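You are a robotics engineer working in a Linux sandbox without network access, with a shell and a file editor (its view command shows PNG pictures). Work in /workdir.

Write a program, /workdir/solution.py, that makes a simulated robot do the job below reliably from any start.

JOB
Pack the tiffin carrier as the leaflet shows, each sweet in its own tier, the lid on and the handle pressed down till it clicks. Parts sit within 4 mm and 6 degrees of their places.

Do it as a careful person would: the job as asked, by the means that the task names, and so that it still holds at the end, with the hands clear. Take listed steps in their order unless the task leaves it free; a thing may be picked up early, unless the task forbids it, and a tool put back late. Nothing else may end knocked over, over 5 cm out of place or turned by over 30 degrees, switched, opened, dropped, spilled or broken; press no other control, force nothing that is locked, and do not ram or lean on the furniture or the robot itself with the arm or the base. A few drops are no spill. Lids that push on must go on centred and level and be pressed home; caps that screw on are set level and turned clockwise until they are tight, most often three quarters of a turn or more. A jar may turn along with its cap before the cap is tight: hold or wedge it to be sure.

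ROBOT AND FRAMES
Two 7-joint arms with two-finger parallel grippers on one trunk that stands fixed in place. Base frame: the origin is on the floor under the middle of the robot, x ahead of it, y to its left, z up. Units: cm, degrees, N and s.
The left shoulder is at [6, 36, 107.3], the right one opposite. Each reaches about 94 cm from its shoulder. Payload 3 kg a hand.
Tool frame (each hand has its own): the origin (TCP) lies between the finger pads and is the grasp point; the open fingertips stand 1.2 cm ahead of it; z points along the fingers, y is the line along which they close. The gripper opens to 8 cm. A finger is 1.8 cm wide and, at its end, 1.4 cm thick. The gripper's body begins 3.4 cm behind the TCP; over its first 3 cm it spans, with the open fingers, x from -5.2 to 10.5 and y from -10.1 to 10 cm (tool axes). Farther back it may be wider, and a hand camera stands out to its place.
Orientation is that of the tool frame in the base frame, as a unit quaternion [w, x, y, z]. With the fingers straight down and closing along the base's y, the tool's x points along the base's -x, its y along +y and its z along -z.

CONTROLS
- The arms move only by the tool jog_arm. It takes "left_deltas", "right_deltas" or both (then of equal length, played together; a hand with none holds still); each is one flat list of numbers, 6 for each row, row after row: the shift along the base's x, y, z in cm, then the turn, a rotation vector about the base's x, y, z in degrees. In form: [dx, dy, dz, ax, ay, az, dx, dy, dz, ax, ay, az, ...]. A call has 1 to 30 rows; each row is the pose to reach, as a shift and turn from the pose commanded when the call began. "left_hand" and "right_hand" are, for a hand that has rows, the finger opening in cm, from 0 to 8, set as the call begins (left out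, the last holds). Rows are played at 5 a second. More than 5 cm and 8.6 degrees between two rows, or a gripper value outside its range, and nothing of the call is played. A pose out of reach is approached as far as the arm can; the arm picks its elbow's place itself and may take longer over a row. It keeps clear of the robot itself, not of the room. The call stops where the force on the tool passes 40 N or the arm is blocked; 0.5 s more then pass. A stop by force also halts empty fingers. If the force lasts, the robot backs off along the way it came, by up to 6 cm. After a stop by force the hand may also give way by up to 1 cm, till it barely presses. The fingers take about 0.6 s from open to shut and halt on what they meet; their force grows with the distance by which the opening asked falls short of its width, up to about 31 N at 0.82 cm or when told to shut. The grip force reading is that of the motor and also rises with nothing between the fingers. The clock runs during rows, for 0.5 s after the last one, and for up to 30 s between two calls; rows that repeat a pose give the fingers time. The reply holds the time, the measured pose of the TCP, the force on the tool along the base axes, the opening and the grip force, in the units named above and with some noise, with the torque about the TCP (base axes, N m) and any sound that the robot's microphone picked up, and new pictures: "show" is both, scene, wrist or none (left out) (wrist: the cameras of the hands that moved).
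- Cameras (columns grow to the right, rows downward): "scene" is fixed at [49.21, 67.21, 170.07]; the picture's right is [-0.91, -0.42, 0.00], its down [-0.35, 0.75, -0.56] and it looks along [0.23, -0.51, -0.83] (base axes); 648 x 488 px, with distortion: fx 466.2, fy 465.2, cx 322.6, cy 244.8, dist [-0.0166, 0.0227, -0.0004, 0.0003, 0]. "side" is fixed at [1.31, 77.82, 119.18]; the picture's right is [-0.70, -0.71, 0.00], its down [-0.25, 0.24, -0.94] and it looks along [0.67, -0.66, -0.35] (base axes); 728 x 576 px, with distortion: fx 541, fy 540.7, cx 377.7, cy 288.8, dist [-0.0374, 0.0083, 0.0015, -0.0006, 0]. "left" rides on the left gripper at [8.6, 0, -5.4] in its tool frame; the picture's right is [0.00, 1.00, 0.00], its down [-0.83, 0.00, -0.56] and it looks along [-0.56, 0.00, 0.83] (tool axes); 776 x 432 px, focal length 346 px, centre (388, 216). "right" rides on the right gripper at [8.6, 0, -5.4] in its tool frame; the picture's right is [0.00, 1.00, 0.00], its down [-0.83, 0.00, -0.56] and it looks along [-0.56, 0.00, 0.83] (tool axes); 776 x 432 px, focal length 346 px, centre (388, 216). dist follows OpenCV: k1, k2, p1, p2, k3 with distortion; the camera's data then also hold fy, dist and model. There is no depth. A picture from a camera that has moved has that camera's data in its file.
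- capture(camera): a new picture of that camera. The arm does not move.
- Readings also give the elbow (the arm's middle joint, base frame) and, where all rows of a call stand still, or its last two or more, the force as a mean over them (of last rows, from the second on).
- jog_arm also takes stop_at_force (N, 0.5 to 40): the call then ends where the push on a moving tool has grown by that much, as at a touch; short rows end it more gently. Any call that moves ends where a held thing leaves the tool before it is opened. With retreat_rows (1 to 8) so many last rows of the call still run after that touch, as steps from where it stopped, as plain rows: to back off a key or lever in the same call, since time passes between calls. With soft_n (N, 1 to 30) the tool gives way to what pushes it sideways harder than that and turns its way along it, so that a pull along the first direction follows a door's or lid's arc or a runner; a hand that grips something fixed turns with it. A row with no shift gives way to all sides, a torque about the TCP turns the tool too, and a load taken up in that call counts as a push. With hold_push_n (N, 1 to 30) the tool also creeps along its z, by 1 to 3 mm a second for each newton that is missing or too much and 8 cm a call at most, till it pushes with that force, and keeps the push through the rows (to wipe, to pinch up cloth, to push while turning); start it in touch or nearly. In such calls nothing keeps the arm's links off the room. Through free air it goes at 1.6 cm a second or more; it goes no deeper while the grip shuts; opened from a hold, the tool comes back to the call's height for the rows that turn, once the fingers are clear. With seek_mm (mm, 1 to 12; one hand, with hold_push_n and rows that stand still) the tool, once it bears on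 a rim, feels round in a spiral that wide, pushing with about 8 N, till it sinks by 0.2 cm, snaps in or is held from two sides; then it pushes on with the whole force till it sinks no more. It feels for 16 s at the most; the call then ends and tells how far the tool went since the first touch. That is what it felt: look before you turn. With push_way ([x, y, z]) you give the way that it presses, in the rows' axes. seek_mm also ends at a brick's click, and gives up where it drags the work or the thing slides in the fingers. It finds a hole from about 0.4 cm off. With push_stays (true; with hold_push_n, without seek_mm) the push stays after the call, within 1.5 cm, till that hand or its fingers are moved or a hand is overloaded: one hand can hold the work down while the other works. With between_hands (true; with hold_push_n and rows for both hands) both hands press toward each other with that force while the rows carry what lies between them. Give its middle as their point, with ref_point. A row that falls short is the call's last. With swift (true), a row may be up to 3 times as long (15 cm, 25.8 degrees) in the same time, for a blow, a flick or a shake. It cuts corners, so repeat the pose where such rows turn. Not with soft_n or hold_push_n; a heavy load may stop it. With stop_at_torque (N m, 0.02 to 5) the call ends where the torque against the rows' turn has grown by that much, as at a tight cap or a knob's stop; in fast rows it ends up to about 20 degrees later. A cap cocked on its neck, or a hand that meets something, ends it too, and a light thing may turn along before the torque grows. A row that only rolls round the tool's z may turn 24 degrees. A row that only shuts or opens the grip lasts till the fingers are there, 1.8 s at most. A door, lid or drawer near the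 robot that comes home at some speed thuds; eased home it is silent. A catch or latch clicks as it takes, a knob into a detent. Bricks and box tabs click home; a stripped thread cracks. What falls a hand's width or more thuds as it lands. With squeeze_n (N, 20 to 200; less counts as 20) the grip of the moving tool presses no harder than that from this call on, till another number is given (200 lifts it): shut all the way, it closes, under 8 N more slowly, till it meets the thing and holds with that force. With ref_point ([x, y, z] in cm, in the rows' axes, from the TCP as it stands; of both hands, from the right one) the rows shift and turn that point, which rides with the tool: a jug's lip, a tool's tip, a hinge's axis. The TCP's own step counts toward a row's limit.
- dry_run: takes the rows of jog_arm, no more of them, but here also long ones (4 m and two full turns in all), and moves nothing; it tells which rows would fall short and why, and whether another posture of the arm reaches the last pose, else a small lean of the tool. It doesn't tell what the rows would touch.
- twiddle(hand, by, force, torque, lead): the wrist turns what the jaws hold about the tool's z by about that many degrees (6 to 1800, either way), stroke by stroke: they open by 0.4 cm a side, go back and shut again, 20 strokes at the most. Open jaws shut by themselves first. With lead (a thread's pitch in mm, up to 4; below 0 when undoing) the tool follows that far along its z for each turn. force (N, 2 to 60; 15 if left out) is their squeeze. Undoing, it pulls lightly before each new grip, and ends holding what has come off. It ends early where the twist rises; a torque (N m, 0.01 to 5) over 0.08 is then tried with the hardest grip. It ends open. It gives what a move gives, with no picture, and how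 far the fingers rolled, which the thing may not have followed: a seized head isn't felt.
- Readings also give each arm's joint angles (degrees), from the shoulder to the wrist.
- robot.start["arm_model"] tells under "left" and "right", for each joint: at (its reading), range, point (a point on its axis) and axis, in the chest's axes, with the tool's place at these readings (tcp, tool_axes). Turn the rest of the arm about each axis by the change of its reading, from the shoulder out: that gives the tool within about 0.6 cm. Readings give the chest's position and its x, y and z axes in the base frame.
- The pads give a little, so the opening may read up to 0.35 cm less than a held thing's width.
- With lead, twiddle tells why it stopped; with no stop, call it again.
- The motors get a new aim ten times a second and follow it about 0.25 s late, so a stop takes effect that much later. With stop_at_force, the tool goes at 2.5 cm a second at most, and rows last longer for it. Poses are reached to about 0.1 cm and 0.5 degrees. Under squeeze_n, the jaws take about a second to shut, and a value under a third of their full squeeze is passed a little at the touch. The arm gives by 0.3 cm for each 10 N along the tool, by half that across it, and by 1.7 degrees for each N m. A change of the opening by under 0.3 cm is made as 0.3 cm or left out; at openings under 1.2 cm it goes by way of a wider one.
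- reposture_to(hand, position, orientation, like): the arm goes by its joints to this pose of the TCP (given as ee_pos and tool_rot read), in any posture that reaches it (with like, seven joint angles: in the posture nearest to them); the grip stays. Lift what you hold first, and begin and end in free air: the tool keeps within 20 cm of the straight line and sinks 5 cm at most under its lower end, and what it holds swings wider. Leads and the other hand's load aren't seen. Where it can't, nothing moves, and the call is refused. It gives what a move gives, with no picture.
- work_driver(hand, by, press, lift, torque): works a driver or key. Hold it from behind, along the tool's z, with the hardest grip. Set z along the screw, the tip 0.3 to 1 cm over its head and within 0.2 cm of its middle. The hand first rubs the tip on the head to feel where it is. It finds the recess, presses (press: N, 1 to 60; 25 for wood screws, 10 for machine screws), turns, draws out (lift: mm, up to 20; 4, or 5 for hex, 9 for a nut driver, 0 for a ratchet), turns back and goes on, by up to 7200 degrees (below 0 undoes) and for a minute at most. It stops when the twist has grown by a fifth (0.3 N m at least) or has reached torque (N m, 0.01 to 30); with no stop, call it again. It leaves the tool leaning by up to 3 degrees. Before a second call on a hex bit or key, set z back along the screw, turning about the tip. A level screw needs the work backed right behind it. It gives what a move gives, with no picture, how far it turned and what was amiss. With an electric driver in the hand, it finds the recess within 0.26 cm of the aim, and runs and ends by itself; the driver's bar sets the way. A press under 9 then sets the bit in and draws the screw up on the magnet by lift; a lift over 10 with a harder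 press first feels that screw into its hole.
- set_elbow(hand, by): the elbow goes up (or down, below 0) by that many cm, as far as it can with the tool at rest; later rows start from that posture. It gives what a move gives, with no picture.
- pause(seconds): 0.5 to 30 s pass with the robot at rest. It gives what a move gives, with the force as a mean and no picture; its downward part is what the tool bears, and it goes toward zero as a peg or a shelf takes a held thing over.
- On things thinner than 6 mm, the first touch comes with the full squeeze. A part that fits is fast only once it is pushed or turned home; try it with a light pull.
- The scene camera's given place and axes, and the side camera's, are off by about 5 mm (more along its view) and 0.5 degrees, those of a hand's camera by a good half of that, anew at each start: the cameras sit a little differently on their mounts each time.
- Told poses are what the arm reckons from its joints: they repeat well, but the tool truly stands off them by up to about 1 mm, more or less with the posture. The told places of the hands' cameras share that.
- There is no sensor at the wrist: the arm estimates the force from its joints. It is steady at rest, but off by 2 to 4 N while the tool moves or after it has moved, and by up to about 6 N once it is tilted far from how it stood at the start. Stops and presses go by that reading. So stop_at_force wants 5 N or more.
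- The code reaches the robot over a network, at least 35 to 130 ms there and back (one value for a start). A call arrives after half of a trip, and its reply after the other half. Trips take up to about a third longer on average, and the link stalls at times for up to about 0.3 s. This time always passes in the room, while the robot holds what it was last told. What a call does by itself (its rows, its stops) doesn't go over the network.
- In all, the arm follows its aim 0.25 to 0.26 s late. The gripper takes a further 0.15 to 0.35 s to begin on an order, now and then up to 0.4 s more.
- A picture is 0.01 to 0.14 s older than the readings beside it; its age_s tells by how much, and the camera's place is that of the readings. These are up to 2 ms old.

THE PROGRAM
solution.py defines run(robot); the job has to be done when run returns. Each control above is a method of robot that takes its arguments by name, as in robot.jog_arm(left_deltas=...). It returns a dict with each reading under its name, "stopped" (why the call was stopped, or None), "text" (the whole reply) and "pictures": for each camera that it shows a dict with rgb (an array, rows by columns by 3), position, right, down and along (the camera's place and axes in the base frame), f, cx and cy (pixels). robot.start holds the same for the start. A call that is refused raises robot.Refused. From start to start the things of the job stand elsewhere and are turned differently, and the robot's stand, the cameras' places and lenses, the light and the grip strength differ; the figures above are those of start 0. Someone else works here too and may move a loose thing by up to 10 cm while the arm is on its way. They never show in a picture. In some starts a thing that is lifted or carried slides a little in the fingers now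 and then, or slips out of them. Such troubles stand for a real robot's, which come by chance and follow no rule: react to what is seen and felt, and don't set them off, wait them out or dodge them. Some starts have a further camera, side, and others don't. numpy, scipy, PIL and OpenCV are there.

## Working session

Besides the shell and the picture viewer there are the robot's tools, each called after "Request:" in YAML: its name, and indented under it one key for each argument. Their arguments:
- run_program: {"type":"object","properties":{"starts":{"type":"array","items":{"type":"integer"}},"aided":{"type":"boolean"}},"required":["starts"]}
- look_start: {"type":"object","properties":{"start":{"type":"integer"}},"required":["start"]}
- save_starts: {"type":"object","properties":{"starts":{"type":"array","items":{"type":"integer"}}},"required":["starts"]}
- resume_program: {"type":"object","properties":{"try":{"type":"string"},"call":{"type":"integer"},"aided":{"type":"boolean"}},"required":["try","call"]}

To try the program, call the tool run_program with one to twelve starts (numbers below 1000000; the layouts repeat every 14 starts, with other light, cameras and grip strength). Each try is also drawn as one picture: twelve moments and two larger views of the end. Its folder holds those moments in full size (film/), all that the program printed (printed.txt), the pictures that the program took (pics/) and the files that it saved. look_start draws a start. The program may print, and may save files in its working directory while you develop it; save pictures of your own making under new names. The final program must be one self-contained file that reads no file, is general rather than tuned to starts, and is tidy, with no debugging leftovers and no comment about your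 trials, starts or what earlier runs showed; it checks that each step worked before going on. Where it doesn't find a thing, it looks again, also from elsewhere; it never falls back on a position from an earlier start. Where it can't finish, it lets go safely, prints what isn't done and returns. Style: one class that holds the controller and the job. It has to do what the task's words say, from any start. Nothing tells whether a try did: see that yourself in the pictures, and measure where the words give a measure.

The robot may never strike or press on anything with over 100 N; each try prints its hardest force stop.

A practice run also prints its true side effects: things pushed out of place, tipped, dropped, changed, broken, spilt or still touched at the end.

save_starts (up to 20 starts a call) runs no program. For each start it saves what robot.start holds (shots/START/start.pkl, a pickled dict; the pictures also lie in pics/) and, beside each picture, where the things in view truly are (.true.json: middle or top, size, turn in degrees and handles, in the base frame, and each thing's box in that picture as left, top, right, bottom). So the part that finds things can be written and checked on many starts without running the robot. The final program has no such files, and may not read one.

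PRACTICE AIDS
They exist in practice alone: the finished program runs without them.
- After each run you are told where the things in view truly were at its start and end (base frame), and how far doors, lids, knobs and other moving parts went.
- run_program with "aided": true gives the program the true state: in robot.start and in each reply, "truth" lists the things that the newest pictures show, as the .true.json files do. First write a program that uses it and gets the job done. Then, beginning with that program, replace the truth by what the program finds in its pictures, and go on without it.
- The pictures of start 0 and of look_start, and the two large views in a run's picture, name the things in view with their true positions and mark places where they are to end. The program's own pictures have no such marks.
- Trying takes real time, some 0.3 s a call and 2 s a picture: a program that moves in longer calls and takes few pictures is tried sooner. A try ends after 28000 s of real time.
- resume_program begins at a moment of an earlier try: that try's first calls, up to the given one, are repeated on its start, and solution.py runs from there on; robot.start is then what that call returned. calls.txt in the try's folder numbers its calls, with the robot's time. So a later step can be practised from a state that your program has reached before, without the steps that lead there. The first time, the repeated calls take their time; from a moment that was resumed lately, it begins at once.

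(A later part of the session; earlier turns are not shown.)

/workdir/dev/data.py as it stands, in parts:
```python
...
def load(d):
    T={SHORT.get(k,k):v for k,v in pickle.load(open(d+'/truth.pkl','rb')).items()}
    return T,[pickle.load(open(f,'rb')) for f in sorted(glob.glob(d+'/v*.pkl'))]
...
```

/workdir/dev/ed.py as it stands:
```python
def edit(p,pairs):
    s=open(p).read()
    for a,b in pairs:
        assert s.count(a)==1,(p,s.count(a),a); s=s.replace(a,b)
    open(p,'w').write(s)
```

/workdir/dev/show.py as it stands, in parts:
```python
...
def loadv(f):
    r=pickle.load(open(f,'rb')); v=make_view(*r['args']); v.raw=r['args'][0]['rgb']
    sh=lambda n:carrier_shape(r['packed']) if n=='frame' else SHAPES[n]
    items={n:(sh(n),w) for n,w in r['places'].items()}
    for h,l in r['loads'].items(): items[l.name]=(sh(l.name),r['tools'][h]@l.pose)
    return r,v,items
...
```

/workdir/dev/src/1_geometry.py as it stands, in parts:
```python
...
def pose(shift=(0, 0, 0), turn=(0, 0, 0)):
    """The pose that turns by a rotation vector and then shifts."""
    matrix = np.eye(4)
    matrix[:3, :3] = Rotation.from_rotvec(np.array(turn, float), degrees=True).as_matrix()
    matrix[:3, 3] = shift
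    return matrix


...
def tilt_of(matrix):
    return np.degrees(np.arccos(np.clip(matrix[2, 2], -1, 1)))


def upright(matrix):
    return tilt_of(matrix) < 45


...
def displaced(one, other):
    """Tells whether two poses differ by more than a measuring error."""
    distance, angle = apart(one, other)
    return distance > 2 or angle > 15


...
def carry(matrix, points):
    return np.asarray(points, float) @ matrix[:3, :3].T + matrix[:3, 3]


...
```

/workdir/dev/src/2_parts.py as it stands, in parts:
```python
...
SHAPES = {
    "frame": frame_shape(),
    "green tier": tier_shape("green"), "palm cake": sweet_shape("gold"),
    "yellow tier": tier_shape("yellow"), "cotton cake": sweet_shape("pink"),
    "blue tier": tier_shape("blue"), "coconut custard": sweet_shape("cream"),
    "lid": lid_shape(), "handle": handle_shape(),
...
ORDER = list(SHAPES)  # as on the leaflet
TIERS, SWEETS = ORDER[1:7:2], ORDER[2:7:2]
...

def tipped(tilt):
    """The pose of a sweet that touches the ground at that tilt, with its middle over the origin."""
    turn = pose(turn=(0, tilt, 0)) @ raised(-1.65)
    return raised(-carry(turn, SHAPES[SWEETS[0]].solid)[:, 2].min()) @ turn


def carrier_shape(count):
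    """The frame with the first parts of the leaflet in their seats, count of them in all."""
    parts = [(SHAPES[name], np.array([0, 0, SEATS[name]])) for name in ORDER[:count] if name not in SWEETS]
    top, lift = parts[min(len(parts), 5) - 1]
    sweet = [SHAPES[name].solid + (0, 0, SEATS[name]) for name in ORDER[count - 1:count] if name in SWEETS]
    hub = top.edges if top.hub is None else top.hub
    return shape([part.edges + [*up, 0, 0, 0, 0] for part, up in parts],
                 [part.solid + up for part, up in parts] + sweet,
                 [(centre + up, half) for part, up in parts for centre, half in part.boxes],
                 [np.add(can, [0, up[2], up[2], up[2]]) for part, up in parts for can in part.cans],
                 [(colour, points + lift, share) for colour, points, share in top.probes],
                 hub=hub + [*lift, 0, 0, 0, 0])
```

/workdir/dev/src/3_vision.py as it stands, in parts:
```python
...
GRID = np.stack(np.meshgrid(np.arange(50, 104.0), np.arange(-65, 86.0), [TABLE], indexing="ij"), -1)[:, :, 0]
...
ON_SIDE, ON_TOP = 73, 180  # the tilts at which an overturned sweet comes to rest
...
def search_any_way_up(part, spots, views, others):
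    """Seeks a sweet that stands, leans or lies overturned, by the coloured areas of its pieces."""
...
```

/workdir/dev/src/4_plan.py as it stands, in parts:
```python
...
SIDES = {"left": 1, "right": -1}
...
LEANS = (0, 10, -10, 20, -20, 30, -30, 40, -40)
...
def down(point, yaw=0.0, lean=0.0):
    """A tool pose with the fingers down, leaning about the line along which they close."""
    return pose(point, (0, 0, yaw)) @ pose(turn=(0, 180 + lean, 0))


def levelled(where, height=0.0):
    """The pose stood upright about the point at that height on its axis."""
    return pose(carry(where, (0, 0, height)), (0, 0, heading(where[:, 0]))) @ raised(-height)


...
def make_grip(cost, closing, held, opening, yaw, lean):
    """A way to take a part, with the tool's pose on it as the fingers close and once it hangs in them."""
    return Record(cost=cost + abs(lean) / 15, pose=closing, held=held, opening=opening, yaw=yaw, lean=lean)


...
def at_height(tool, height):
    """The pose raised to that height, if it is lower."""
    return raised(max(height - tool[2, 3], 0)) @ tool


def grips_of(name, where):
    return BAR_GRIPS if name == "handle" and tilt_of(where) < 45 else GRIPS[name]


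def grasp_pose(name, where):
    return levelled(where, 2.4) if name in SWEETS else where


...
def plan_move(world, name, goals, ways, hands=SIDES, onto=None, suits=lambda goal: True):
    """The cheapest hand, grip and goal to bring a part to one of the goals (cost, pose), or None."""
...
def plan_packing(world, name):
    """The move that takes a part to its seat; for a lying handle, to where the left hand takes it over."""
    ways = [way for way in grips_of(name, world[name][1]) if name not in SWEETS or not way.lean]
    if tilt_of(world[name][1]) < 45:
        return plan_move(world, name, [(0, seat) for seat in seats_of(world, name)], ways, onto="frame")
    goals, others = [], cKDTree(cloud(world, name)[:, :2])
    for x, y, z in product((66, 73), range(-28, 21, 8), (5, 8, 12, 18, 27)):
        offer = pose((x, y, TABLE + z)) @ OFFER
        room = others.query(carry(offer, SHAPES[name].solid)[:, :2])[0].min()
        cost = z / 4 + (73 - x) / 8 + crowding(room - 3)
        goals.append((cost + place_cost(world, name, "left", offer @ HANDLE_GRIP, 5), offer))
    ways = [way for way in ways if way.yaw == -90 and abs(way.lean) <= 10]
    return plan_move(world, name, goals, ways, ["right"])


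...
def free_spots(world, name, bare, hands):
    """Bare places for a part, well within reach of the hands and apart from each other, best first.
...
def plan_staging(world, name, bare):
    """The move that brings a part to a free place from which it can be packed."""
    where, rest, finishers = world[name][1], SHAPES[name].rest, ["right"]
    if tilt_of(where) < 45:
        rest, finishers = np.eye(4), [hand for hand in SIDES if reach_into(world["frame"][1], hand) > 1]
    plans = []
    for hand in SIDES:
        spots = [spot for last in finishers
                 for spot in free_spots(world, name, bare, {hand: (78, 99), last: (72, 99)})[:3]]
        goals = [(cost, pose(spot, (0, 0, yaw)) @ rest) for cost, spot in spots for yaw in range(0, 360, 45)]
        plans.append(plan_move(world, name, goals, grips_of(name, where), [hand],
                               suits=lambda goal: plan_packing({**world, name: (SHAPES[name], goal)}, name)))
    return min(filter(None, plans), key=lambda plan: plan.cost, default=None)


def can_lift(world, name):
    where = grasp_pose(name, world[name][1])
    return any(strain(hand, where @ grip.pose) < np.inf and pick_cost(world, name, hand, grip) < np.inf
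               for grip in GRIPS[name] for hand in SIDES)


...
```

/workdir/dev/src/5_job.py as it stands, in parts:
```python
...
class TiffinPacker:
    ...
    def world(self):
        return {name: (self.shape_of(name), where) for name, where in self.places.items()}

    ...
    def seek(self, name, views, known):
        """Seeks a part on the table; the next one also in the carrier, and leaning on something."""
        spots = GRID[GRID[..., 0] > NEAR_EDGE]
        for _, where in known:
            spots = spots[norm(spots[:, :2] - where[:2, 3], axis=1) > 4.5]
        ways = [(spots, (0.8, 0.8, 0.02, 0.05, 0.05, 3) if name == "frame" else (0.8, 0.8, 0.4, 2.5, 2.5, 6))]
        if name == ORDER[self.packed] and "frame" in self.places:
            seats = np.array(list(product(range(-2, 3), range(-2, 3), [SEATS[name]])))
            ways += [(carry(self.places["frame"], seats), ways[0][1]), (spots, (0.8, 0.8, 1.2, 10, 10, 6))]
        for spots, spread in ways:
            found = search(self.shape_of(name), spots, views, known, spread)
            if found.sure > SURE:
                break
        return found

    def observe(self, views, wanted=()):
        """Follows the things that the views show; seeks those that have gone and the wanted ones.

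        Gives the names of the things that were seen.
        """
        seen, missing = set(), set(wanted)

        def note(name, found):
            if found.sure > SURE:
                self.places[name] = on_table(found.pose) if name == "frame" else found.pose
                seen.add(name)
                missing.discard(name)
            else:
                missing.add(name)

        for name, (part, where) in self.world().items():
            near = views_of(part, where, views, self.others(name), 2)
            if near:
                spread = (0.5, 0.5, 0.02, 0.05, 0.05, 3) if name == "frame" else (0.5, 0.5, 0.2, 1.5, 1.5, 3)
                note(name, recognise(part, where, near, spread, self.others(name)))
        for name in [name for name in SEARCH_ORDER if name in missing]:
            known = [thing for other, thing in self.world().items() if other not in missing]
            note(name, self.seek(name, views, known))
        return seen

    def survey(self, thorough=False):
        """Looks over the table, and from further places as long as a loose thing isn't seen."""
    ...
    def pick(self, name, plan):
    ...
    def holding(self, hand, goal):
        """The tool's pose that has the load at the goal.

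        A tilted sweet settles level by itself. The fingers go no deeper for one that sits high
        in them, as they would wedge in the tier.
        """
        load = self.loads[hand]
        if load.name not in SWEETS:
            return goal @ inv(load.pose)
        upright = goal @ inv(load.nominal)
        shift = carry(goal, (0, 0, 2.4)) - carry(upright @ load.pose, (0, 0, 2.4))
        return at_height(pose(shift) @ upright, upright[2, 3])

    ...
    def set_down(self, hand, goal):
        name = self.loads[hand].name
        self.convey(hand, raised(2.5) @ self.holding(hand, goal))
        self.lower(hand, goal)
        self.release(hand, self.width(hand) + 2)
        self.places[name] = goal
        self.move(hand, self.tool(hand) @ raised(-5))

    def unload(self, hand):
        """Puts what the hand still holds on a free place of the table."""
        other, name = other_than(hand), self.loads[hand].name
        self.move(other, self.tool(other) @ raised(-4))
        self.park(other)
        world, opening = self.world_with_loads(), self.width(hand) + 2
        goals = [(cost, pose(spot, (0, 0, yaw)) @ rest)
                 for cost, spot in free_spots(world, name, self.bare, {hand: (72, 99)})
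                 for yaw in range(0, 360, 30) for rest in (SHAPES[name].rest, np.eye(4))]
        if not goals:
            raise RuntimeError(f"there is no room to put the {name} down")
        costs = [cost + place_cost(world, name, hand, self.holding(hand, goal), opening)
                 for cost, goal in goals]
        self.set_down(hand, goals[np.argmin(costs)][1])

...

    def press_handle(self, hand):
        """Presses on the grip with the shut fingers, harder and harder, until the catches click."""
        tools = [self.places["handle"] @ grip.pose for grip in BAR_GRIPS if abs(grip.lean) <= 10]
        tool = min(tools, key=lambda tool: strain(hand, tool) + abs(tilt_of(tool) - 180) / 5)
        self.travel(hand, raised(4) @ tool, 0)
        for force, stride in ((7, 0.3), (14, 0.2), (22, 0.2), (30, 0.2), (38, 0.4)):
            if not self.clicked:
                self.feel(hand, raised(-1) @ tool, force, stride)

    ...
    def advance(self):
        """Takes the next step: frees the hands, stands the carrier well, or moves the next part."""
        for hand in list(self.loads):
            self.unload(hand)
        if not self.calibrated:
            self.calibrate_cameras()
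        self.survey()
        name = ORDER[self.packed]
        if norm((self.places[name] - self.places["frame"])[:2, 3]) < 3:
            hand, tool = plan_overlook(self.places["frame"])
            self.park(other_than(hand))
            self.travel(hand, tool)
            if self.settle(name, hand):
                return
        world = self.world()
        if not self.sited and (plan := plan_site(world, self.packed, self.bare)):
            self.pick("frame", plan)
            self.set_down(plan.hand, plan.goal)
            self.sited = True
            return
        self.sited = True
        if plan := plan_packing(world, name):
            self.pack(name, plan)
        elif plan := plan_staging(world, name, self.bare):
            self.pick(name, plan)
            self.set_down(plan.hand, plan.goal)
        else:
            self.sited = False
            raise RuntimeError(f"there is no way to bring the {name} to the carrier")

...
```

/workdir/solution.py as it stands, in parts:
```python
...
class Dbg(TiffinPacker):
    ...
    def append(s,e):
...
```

```bash
cd /workdir/dev; python - <<'E'
from ed import edit
edit('src/1_geometry.py',[('distance > 2 or angle > 15','distance > 2 or angle > 30')])
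s=open('src/2_parts.py').read()
edit('src/2_parts.py',[(s[s.index('def tipped'):s.index('def carrier_shape')],'''def grounded(part, turn):
    """The pose in which a part that is turned so touches the ground, with its middle over the origin."""
    points = carry(turn, part.solid)
    return pose((*-points[:, :2].mean(0), -points[:, 2].min())) @ turn


def tipped(tilt):
    """The pose of a sweet that touches the ground at that tilt."""
    return grounded(SHAPES[SWEETS[0]], pose(turn=(0, tilt, 0)))


''')])
edit('src/4_plan.py',[
('''name == "handle" and tilt_of(where) < 45 else''','''name == "handle" and upright(where) else'''),
('''    return levelled(where, 2.4) if name in SWEETS else where''','''    return levelled(where, 2.4) if name in SWEETS and upright(where) else where'''),
('''    if tilt_of(world[name][1]) < 45:
        return plan_move''','''    if name != "handle" or upright(world[name][1]):
        return plan_move'''),
('''    if tilt_of(where) < 45:
        rest''','''    if upright(where):
        rest'''),
('''def can_lift(world, name):''','''def plan_righting(world, name, bare):
    """The move that turns an overturned sweet so far that it drops onto its side, or from there onto its base.

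    Where no hand can turn it, it is first brought to a better place as it lies.
    """
    lying, height, tilts, spins = ON_SIDE, 2.3, (0, 12, 25, ON_SIDE), [0]
    if tilt_of(world[name][1]) > 125:
        lying, height, tilts, spins = ON_TOP, 1.55, (100, ON_TOP), range(0, 180, 20)
    spots = [spot for hand in SIDES for spot in free_spots(world, name, bare, {hand: (64, 99)})[:2]]
    plans = []
    for spin in map(turned, spins):
        pinch = spin @ pose((0, 0, height), (0, -lying, 0))
        ways = [make_grip(0, tool, tool, 6.6, yaw, lean) for yaw, lean in product((0, 180), (*LEANS, 50))
                for tool in [pinch @ down((0, 0, 0), yaw, lean)]]
        goals = [(cost + tilt / 8 + 20 * (tilt == lying), pose(spot, (0, 0, yaw)) @ tipped(tilt) @ inv(spin))
                 for cost, spot in spots for tilt in tilts for yaw in range(0, 360, 45)]
        plans.append(plan_move(world, name, goals, ways))
    return min(filter(None, plans), key=lambda plan: plan.cost, default=None)


def can_lift(world, name):''')])
edit('src/5_job.py',[
('''        """Seeks a part on the table; the next one also in the carrier, and leaning on something."""''',
 '''        """Seeks a part on the table; the next one also overturned, in the carrier and leaning on something."""'''),
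('''        ways = [(spots, (0.8, 0.8, 0.02''','''        if name == ORDER[self.packed] and name in SWEETS:
            found = search_any_way_up(SHAPES[name], spots, views, known)
            if found.sure > 0.65 and not upright(found.pose):
                return found
        ways = [(spots, (0.8, 0.8, 0.02'''),
('''            if near:
                spread =''','''            if near and name in SWEETS and not upright(where):
                missing.add(name)
            elif near:
                spread ='''),
('''        upright = goal @ inv(load.nominal)
        shift = carry(goal, (0, 0, 2.4)) - carry(upright @ load.pose, (0, 0, 2.4))
        return at_height(pose(shift) @ upright, upright[2, 3])''','''        tool = goal @ inv(load.nominal)
        shift = carry(goal, (0, 0, 2.4)) - carry(tool @ load.pose, (0, 0, 2.4))
        return at_height(pose(shift) @ tool, tool[2, 3])'''),
('''        goals = [(cost, pose(spot, (0, 0, yaw)) @ rest)
                 for cost, spot in free_spots(world, name, self.bare, {hand: (72, 99)})
                 for yaw in range(0, 360, 30) for rest in (SHAPES[name].rest, np.eye(4))]''',
'''        as_held = grounded(SHAPES[name], self.tool(hand) @ self.loads[hand].nominal)
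        goals = [(cost, pose(spot, (0, 0, yaw)) @ rest)
                 for cost, spot in free_spots(world, name, self.bare, {hand: (72, 99)})
                 for yaw in range(0, 360, 30)
                 for rest in ([as_held] if name in SWEETS else [SHAPES[name].rest, np.eye(4)])]'''),
('''    def press_handle(self, hand):''','''    def right_sweet(self, name):
        """Turns an overturned sweet toward upright; how it comes to rest is seen at the next survey."""
        plan = plan_righting(self.world(), name, self.bare)
        if not plan:
            raise RuntimeError(f"the overturned {name} can't be reached")
        self.pick(name, plan)
        self.set_down(plan.hand, plan.goal)
        del self.places[name]

    def press_handle(self, hand):'''),
('''        name = ORDER[self.packed]
        if norm(''','''        name = ORDER[self.packed]
        if name in SWEETS and not upright(self.places[name]):
            self.right_sweet(name)
            return
        if norm(''')])
E
cat > t20.py <<'E'
from show import *
rng=np.random.default_rng(1); n=0
for f in sorted(glob.glob('/workdir/runs/045_start9*/v0[4-7]*.pkl'))[::9][:8]:
    r,v,items=loadv(f)
    if 'palm cake' not in items or r['loads']: continue
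    for k in range(4):
        sp=GRID[(cv2.distanceTransform(np.uint8(r['bare']),cv2.DIST_L2,5)>3.5)&(GRID[...,0]<88)&(abs(GRID[...,1]-15)<50)]; sp=sp[rng.integers(len(sp))]
        w={**items,'palm cake':(SHAPES['palm cake'],pose(sp,(0,0,rng.uniform(0,360)*(k%2)))@tipped((180,73)[k%2]))}
        t0=time.time(); p=plan_righting(w,'palm cake',r['bare'])
        print(sp[:2],(180,73)[k%2],'%.1fs'%(time.time()-t0),p and '%s c%.1f lean %d->%.0f tilt %.0f at %s'%(p.hand[0],p.cost,p.grip.lean,180-tilt_of(p.goal@p.grip.held),tilt_of(p.goal),p.goal[:2,3].round()))
E
OMP_NUM_THREADS=1 python t20.py
```

```text
[75. 23.] 180 0.2s l c48.4 lean 10->10 tilt 180 at [62. 67.]
[76. -1.] 73 0.0s None
[ 83. -24.] 180 0.1s r c45.5 lean 0->0 tilt 180 at [ 70. -38.]
[86. 41.] 73 0.0s None
[ 72. -30.] 180 0.4s r c43.8 lean 0->0 tilt 180 at [ 69. -39.]
[ 84. -30.] 73 0.0s None
[61.  2.] 180 0.5s r c45.3 lean 0->0 tilt 180 at [ 68. -39.]
[58. 52.] 73 0.2s l c7.6 lean -20->41 tilt 12 at [70. 41.]
[83. 35.] 180 0.3s l c50.1 lean 10->10 tilt 180 at [66. 51.]
[71. 35.] 73 0.2s l c8.6 lean -20->41 tilt 12 at [61. 46.]
[62. 42.] 180 0.7s l c47.3 lean 0->0 tilt 180 at [61. 46.]
[ 75. -31.] 73 0.1s r c5.5 lean -20->41 tilt 12 at [ 69. -43.]
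[85.  2.] 180 0.1s None
[65. 19.] 73 0.1s l c33.0 lean 10->10 tilt 73 at [69. 49.]
[59. 56.] 180 0.8s l c43.7 lean 0->0 tilt 180 at [67. 55.]
[67. 59.] 73 0.1s l c6.6 lean 30->18 tilt 25 at [66. 55.]
[79. 21.] 180 0.1s None
[86. 37.] 73 0.0s None
[85. 11.] 180 0.1s None
[68. 34.] 73 0.0s None
```

```bash
cd /workdir/dev; ls; wc -l src/*; cat mk.sh
```

```text
base.py
bundle.py
chk.py
crops.py
data.py
ed.py
final_026.py
final_038.py
fitpink.py
keep_final.py
meas.py
mk.sh
mont.py
show.py
slides.py
src
src_025
src_038
state.pkl
t1.py
t10.py
t11.py
t12.py
t13.py
t14.py
t15.py
t16.py
t17.py
t18.py
t19.sh
t2.py
t20.py
t3.py
t4.py
t5.py
t6.py
t7.py
t8.py
t9.py
tidy1.py
vis.py
vtest.py
x_fall.txt
x_grip.txt
x_grip2.txt
x_grip3.txt
x_grip4.txt
x_grip5.txt
x_post.txt
  115 src/1_geometry.py
  117 src/2_parts.py
  368 src/3_vision.py
  412 src/4_plan.py
  528 src/5_job.py
   74 src/9_debug.txt
 1614 total
#!/bin/bash
cd /workdir/dev; cat src/[1-5]*.py > /tmp/clean.py
if [ "$1" = final ]; then grep -v 'DEBUG' /tmp/clean.py > ../solution.py; else cat /tmp/clean.py src/9_debug.txt $1 > ../solution.py; fi
python3 -c "import ast;ast.parse(open('/workdir/solution.py').read())"; wc -l ../solution.py
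```

```bash
cd /workdir/dev; cat src/1_geometry.py src/2_parts.py
```

```text
"""Packs the tiffin carrier: three tiers with a sweet in each, then the lid and the handle.

Lengths are in cm and angles in degrees. A pose is a 4x4 matrix. A part's own frame has its
origin under its middle, z up and x along its lugs or its grip.
"""
from collections import Counter
from contextlib import suppress
from functools import partial
from itertools import product
from types import SimpleNamespace as Record

import cv2
import numpy as np
from numpy.linalg import inv, norm
from scipy.optimize import least_squares
from scipy.sparse import csr_matrix
from scipy.sparse.csgraph import dijkstra
from scipy.spatial import cKDTree
from scipy.spatial.transform import Rotation

# ------------------------------------------------------------------------------ geometry


def pose(shift=(0, 0, 0), turn=(0, 0, 0)):
    """The pose that turns by a rotation vector and then shifts."""
    matrix = np.eye(4)
    matrix[:3, :3] = Rotation.from_rotvec(np.array(turn, float), degrees=True).as_matrix()
    matrix[:3, 3] = shift
    return matrix


def raised(height):
    return pose((0, 0, height))


def turned(yaw):
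    return pose(turn=(0, 0, yaw))


def turn_of(matrix):
    return Rotation.from_matrix(matrix[:3, :3]).as_rotvec(degrees=True)


def tilt_of(matrix):
    return np.degrees(np.arccos(np.clip(matrix[2, 2], -1, 1)))


def upright(matrix):
    return tilt_of(matrix) < 45


def heading(vector):
    return np.degrees(np.arctan2(vector[1], vector[0]))


def apart(one, other):
    """The distance and the angle between two poses."""
    return norm(one[:3, 3] - other[:3, 3]), norm(turn_of(one @ inv(other)))


def displaced(one, other):
    """Tells whether two poses differ by more than a measuring error."""
    distance, angle = apart(one, other)
    return distance > 2 or angle > 30


def unit(vectors):
    return vectors / np.maximum(norm(vectors, axis=-1, keepdims=True), 1e-9)


def carry(matrix, points):
    return np.asarray(points, float) @ matrix[:3, :3].T + matrix[:3, 3]


def circle(radius, z, count):
    angles = np.arange(count) * 2 * np.pi / count
    return np.c_[radius * np.cos(angles), radius * np.sin(angles), np.full(count, z)]


def mirrored(rows):
    """The rows and their twins half a turn about z (columns: point, direction, radius)."""
    rows = np.array(rows, float)
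    return np.r_[rows, rows * [-1, -1, 1, -1, -1, 1, 1][:rows.shape[1]]]


def twin_boxes(centre, half):
    return [(twin, np.array(half)) for twin in mirrored([centre])]


# ------------------------------------------------------------------------------ the parts
# An edge row is a point, a direction and a radius: 0 for a sharp edge, else one of the two
# outlines of a round bar.


def edges(corners, count, radius=0.0, closed=False):
    """Edge rows along a line of corners, count of them on each stretch."""
    corners = np.array(corners, float)
    ends = np.roll(corners, -1, 0) if closed else corners[1:]
    steps = (np.arange(count)[:, None] + 0.5) / count
    rows = np.vstack([np.c_[a + steps * (b - a), np.tile([*unit(b - a), radius], (count, 1))]
                      for a, b in zip(corners, ends)])
    return np.r_[rows, rows * [1, 1, 1, -1, -1, -1, 1]] if radius else rows


def ring(radius, z, count, bar=0.0):
    return edges(circle(radius / np.cos(np.pi / count), z, count), 1, bar, closed=True)


def rectangle(x0, x1, y, z, count):
    return edges([(x0, -y, z), (x1, -y, z), (x1, y, z), (x0, y, z)], count, closed=True)


def post(x0, x1, y, z0, z1, count):
    return np.vstack([edges([(x, s * y, z0), (x, s * y, z1)], count)
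                      for x in (x0, x1) for s in (1, -1)])


def shape(rows, solid, boxes=(), cans=(), probes=(), **more):
    """What a part looks like and how much room it takes.

    rows: its edges. solid: points on its surface. boxes (centre, half size) and cans (radius,
    bottom, top, height of the floor) hide what is behind them. probes: (colour, points, share
    of the points that show it). hub: its round edges, where the others depend on its turn.
    tint: the colour whose outline is sought, with slack for an uneven one. rest: how it is put
    on the table. lies: the poses in which it is sought there.
    """
    usual = dict(hub=None, tint=None, slack=0.0, rest=np.eye(4), lies=[np.eye(4)])
    return Record(edges=np.vstack(rows), solid=np.vstack(solid), boxes=list(boxes),
                  cans=list(cans), probes=list(probes), **{**usual, **more})


def with_edges(part, rows):
    return Record(**{**vars(part), "edges": rows, "hub": None})


def frame_shape():
    disc = ring(5.2, 0.27, 80)
    tabs = [edges([(5.3, y, 0.27), (6.4, y, 0.27)], 4) for y in (0.72, -0.72)]
    uprights = mirrored(np.vstack([post(6.45, 6.75, 0.6, 0.6, 16.9, 14), *tabs]))
    tips = mirrored([(6.6, 0.55, 17.5), (6.6, -0.55, 17.5)])
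    return shape([disc, uprights], [disc[::3, :3], uprights[:, :3], tips],
                 boxes=twin_boxes((6.6, 0, 8.6), (0.12, 0.57, 8.6)), hub=disc,
                 probes=[("steel", np.r_[circle(4.2, 0.3, 12), circle(2, 0.3, 6)], 1)])


def tier_shape(colour):
    body = np.vstack([ring(5.38, 4.99, 60, 0.17), ring(5.5, 0.55, 30),
                      edges([(0, 0, 1), (0, 0, 4.5)], 5, 5.5)])
    lug = edges([(5.7, -1.12, 4.67), (7.29, -1.12, 4.67), (7.29, 1.12, 4.67), (5.7, 1.12, 4.67)], 6)
    lugs = mirrored(np.r_[lug, rectangle(6.37, 6.83, 0.68, 4.67, 3)])
    return shape([body, lugs],
                 [circle(5.3, 5.2, 36), circle(5.4, 3, 24), circle(5, 0, 18), mirrored(lug)[::2, :3]],
                 boxes=twin_boxes((6.4, 0, 4.15), (0.8, 1.05, 0.45)), cans=[(5.35, 0.1, 5.05, 0.55)],
                 probes=[("cream", circle(4, 5, 12), 0.8), (colour, circle(5.5, 2.8, 20), 0.3)], hub=body)


def sweet_shape(filling):
    """Its pieces are the cup and the filling, each as a colour and the cans that it fills."""
    solid = [circle(2.45, 2.6, 14), circle(2, 0, 10), circle(1, 3.3, 4)]
    top = (filling, circle(1.6, 2.7, 10), 0.9)
    if filling == "pink":
        pieces = [("cream", [(1.8, 0, 0.8, 0), (2.1, 0.8, 1.7, 0.8)]),
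                  ("pink", [(2.25, 1.7, 2.8, 1.7), (1.6, 2.8, 3.4, 3.4)])]
        return shape([ring(1.7, 2.35, 40, 0.65)[:40]], solid, probes=[top], tint="pink", slack=0.3,
                     pieces=pieces)
    pieces = [("leaf", [(2.05, 0, 1.3, 0), (2.3, 1.3, 2.6, 1.3)]), (filling, [(2.1, 2.6, 2.7, 2.6)])]
    return shape([ring(2.26, 2.57, 48), ring(2.07, 0.05, 20)], solid, pieces=pieces,
                 cans=[(2.1, 1.2, 2.6, 2.6), (1.9, 0, 1.2, 0.1)],
                 probes=[top, ("leaf", np.r_[circle(2.4, 2.6, 12), circle(2.3, 1.5, 12)], 0.3)])


def lid_shape():
    knob = np.r_[ring(0.96, 3.56, 16), edges([(0, 0, 2), (0, 0, 3.3)], 4, 1.06)]
    return shape([ring(5.42, 0.85, 60), knob],
                 [circle(5.5, 0.8, 30), circle(5, 0, 12), circle(3, 1.5, 14), circle(1.05, 3.55, 8)],
                 cans=[(5.2, 0, 0.7, 0.7), (0.9, 1, 3.3, 3.3)],
                 probes=[("cream", circle(4.3, 1.1, 14), 0.9), ("navy", circle(0.5, 3, 4), 0.8)])


def handle_shape():
    grip = edges([(-3, 0, 6.6), (3, 0, 6.6)], 20, 0.83)
    bend = [(4.63 + 1.97 * np.cos(a), 0, 4.63 + 1.97 * np.sin(a)) for a in np.linspace(0, np.pi / 2, 7)]
    leg = np.r_[edges([(6.6, 0, 2.5), bend[0]], 5, 0.28), edges([*bend, (3.8, 0, 6.6)], 1, 0.28)]
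    socket = np.r_[rectangle(5.94, 7.26, 1.44, 2.3, 4), rectangle(5.94, 7.26, 1.44, 0, 4),
                   post(5.94, 7.26, 1.44, 0, 2.3, 4)]
    bar = edges([(-3.6, 0, 6.6), (3.6, 0, 6.6)], 8)[:, :3]
    around = [bar + (0, y, z) for y, z in ((0.83, 0), (-0.83, 0), (0, 0.83), (0, -0.83))]
    lying = pose((0, 6.53, 1.75), (98, 0, 0))
    lies = [turned(yaw) @ lying for yaw in range(0, 360, 10)] + [turned(yaw) for yaw in range(0, 180, 10)]
    return shape([grip, mirrored(leg), mirrored(socket)],
                 [*around, mirrored(leg[:12])[:, :3], mirrored(socket[::2])[:, :3]],
                 boxes=[*twin_boxes((6.6, 0, 1.15), (0.6, 1.38, 1.1)),
                        (np.array([0, 0, 6.6]), np.array([3.5, 0.55, 0.55]))],
                 probes=[("black", np.r_[bar + (0, 0, 0.45), bar - (0, 0, 0.45)], 0.8)],
                 rest=lying, lies=lies)


SHAPES = {
    "frame": frame_shape(),
    "green tier": tier_shape("green"), "palm cake": sweet_shape("gold"),
    "yellow tier": tier_shape("yellow"), "cotton cake": sweet_shape("pink"),
    "blue tier": tier_shape("blue"), "coconut custard": sweet_shape("cream"),
    "lid": lid_shape(), "handle": handle_shape(),
}
ORDER = list(SHAPES)  # as on the leaflet
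TIERS, SWEETS = ORDER[1:7:2], ORDER[2:7:2]
SEATS = dict(zip(ORDER, [0, 0.32, 0.92, 5.12, 5.72, 9.92, 10.52, 14.55, 15.8]))  # heights in the carrier


def grounded(part, turn):
    """The pose in which a part that is turned so touches the ground, with its middle over the origin."""
    points = carry(turn, part.solid)
    return pose((*-points[:, :2].mean(0), -points[:, 2].min())) @ turn


def tipped(tilt):
    """The pose of a sweet that touches the ground at that tilt."""
    return grounded(SHAPES[SWEETS[0]], pose(turn=(0, tilt, 0)))


def carrier_shape(count):
    """The frame with the first parts of the leaflet in their seats, count of them in all."""
    parts = [(SHAPES[name], np.array([0, 0, SEATS[name]])) for name in ORDER[:count] if name not in SWEETS]
    top, lift = parts[min(len(parts), 5) - 1]
    sweet = [SHAPES[name].solid + (0, 0, SEATS[name]) for name in ORDER[count - 1:count] if name in SWEETS]
    hub = top.edges if top.hub is None else top.hub
    return shape([part.edges + [*up, 0, 0, 0, 0] for part, up in parts],
                 [part.solid + up for part, up in parts] + sweet,
                 [(centre + up, half) for part, up in parts for centre, half in part.boxes],
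                 [np.add(can, [0, up[2], up[2], up[2]]) for part, up in parts for can in part.cans],
                 [(colour, points + lift, share) for colour, points, share in top.probes],
                 hub=hub + [*lift, 0, 0, 0, 0])
```

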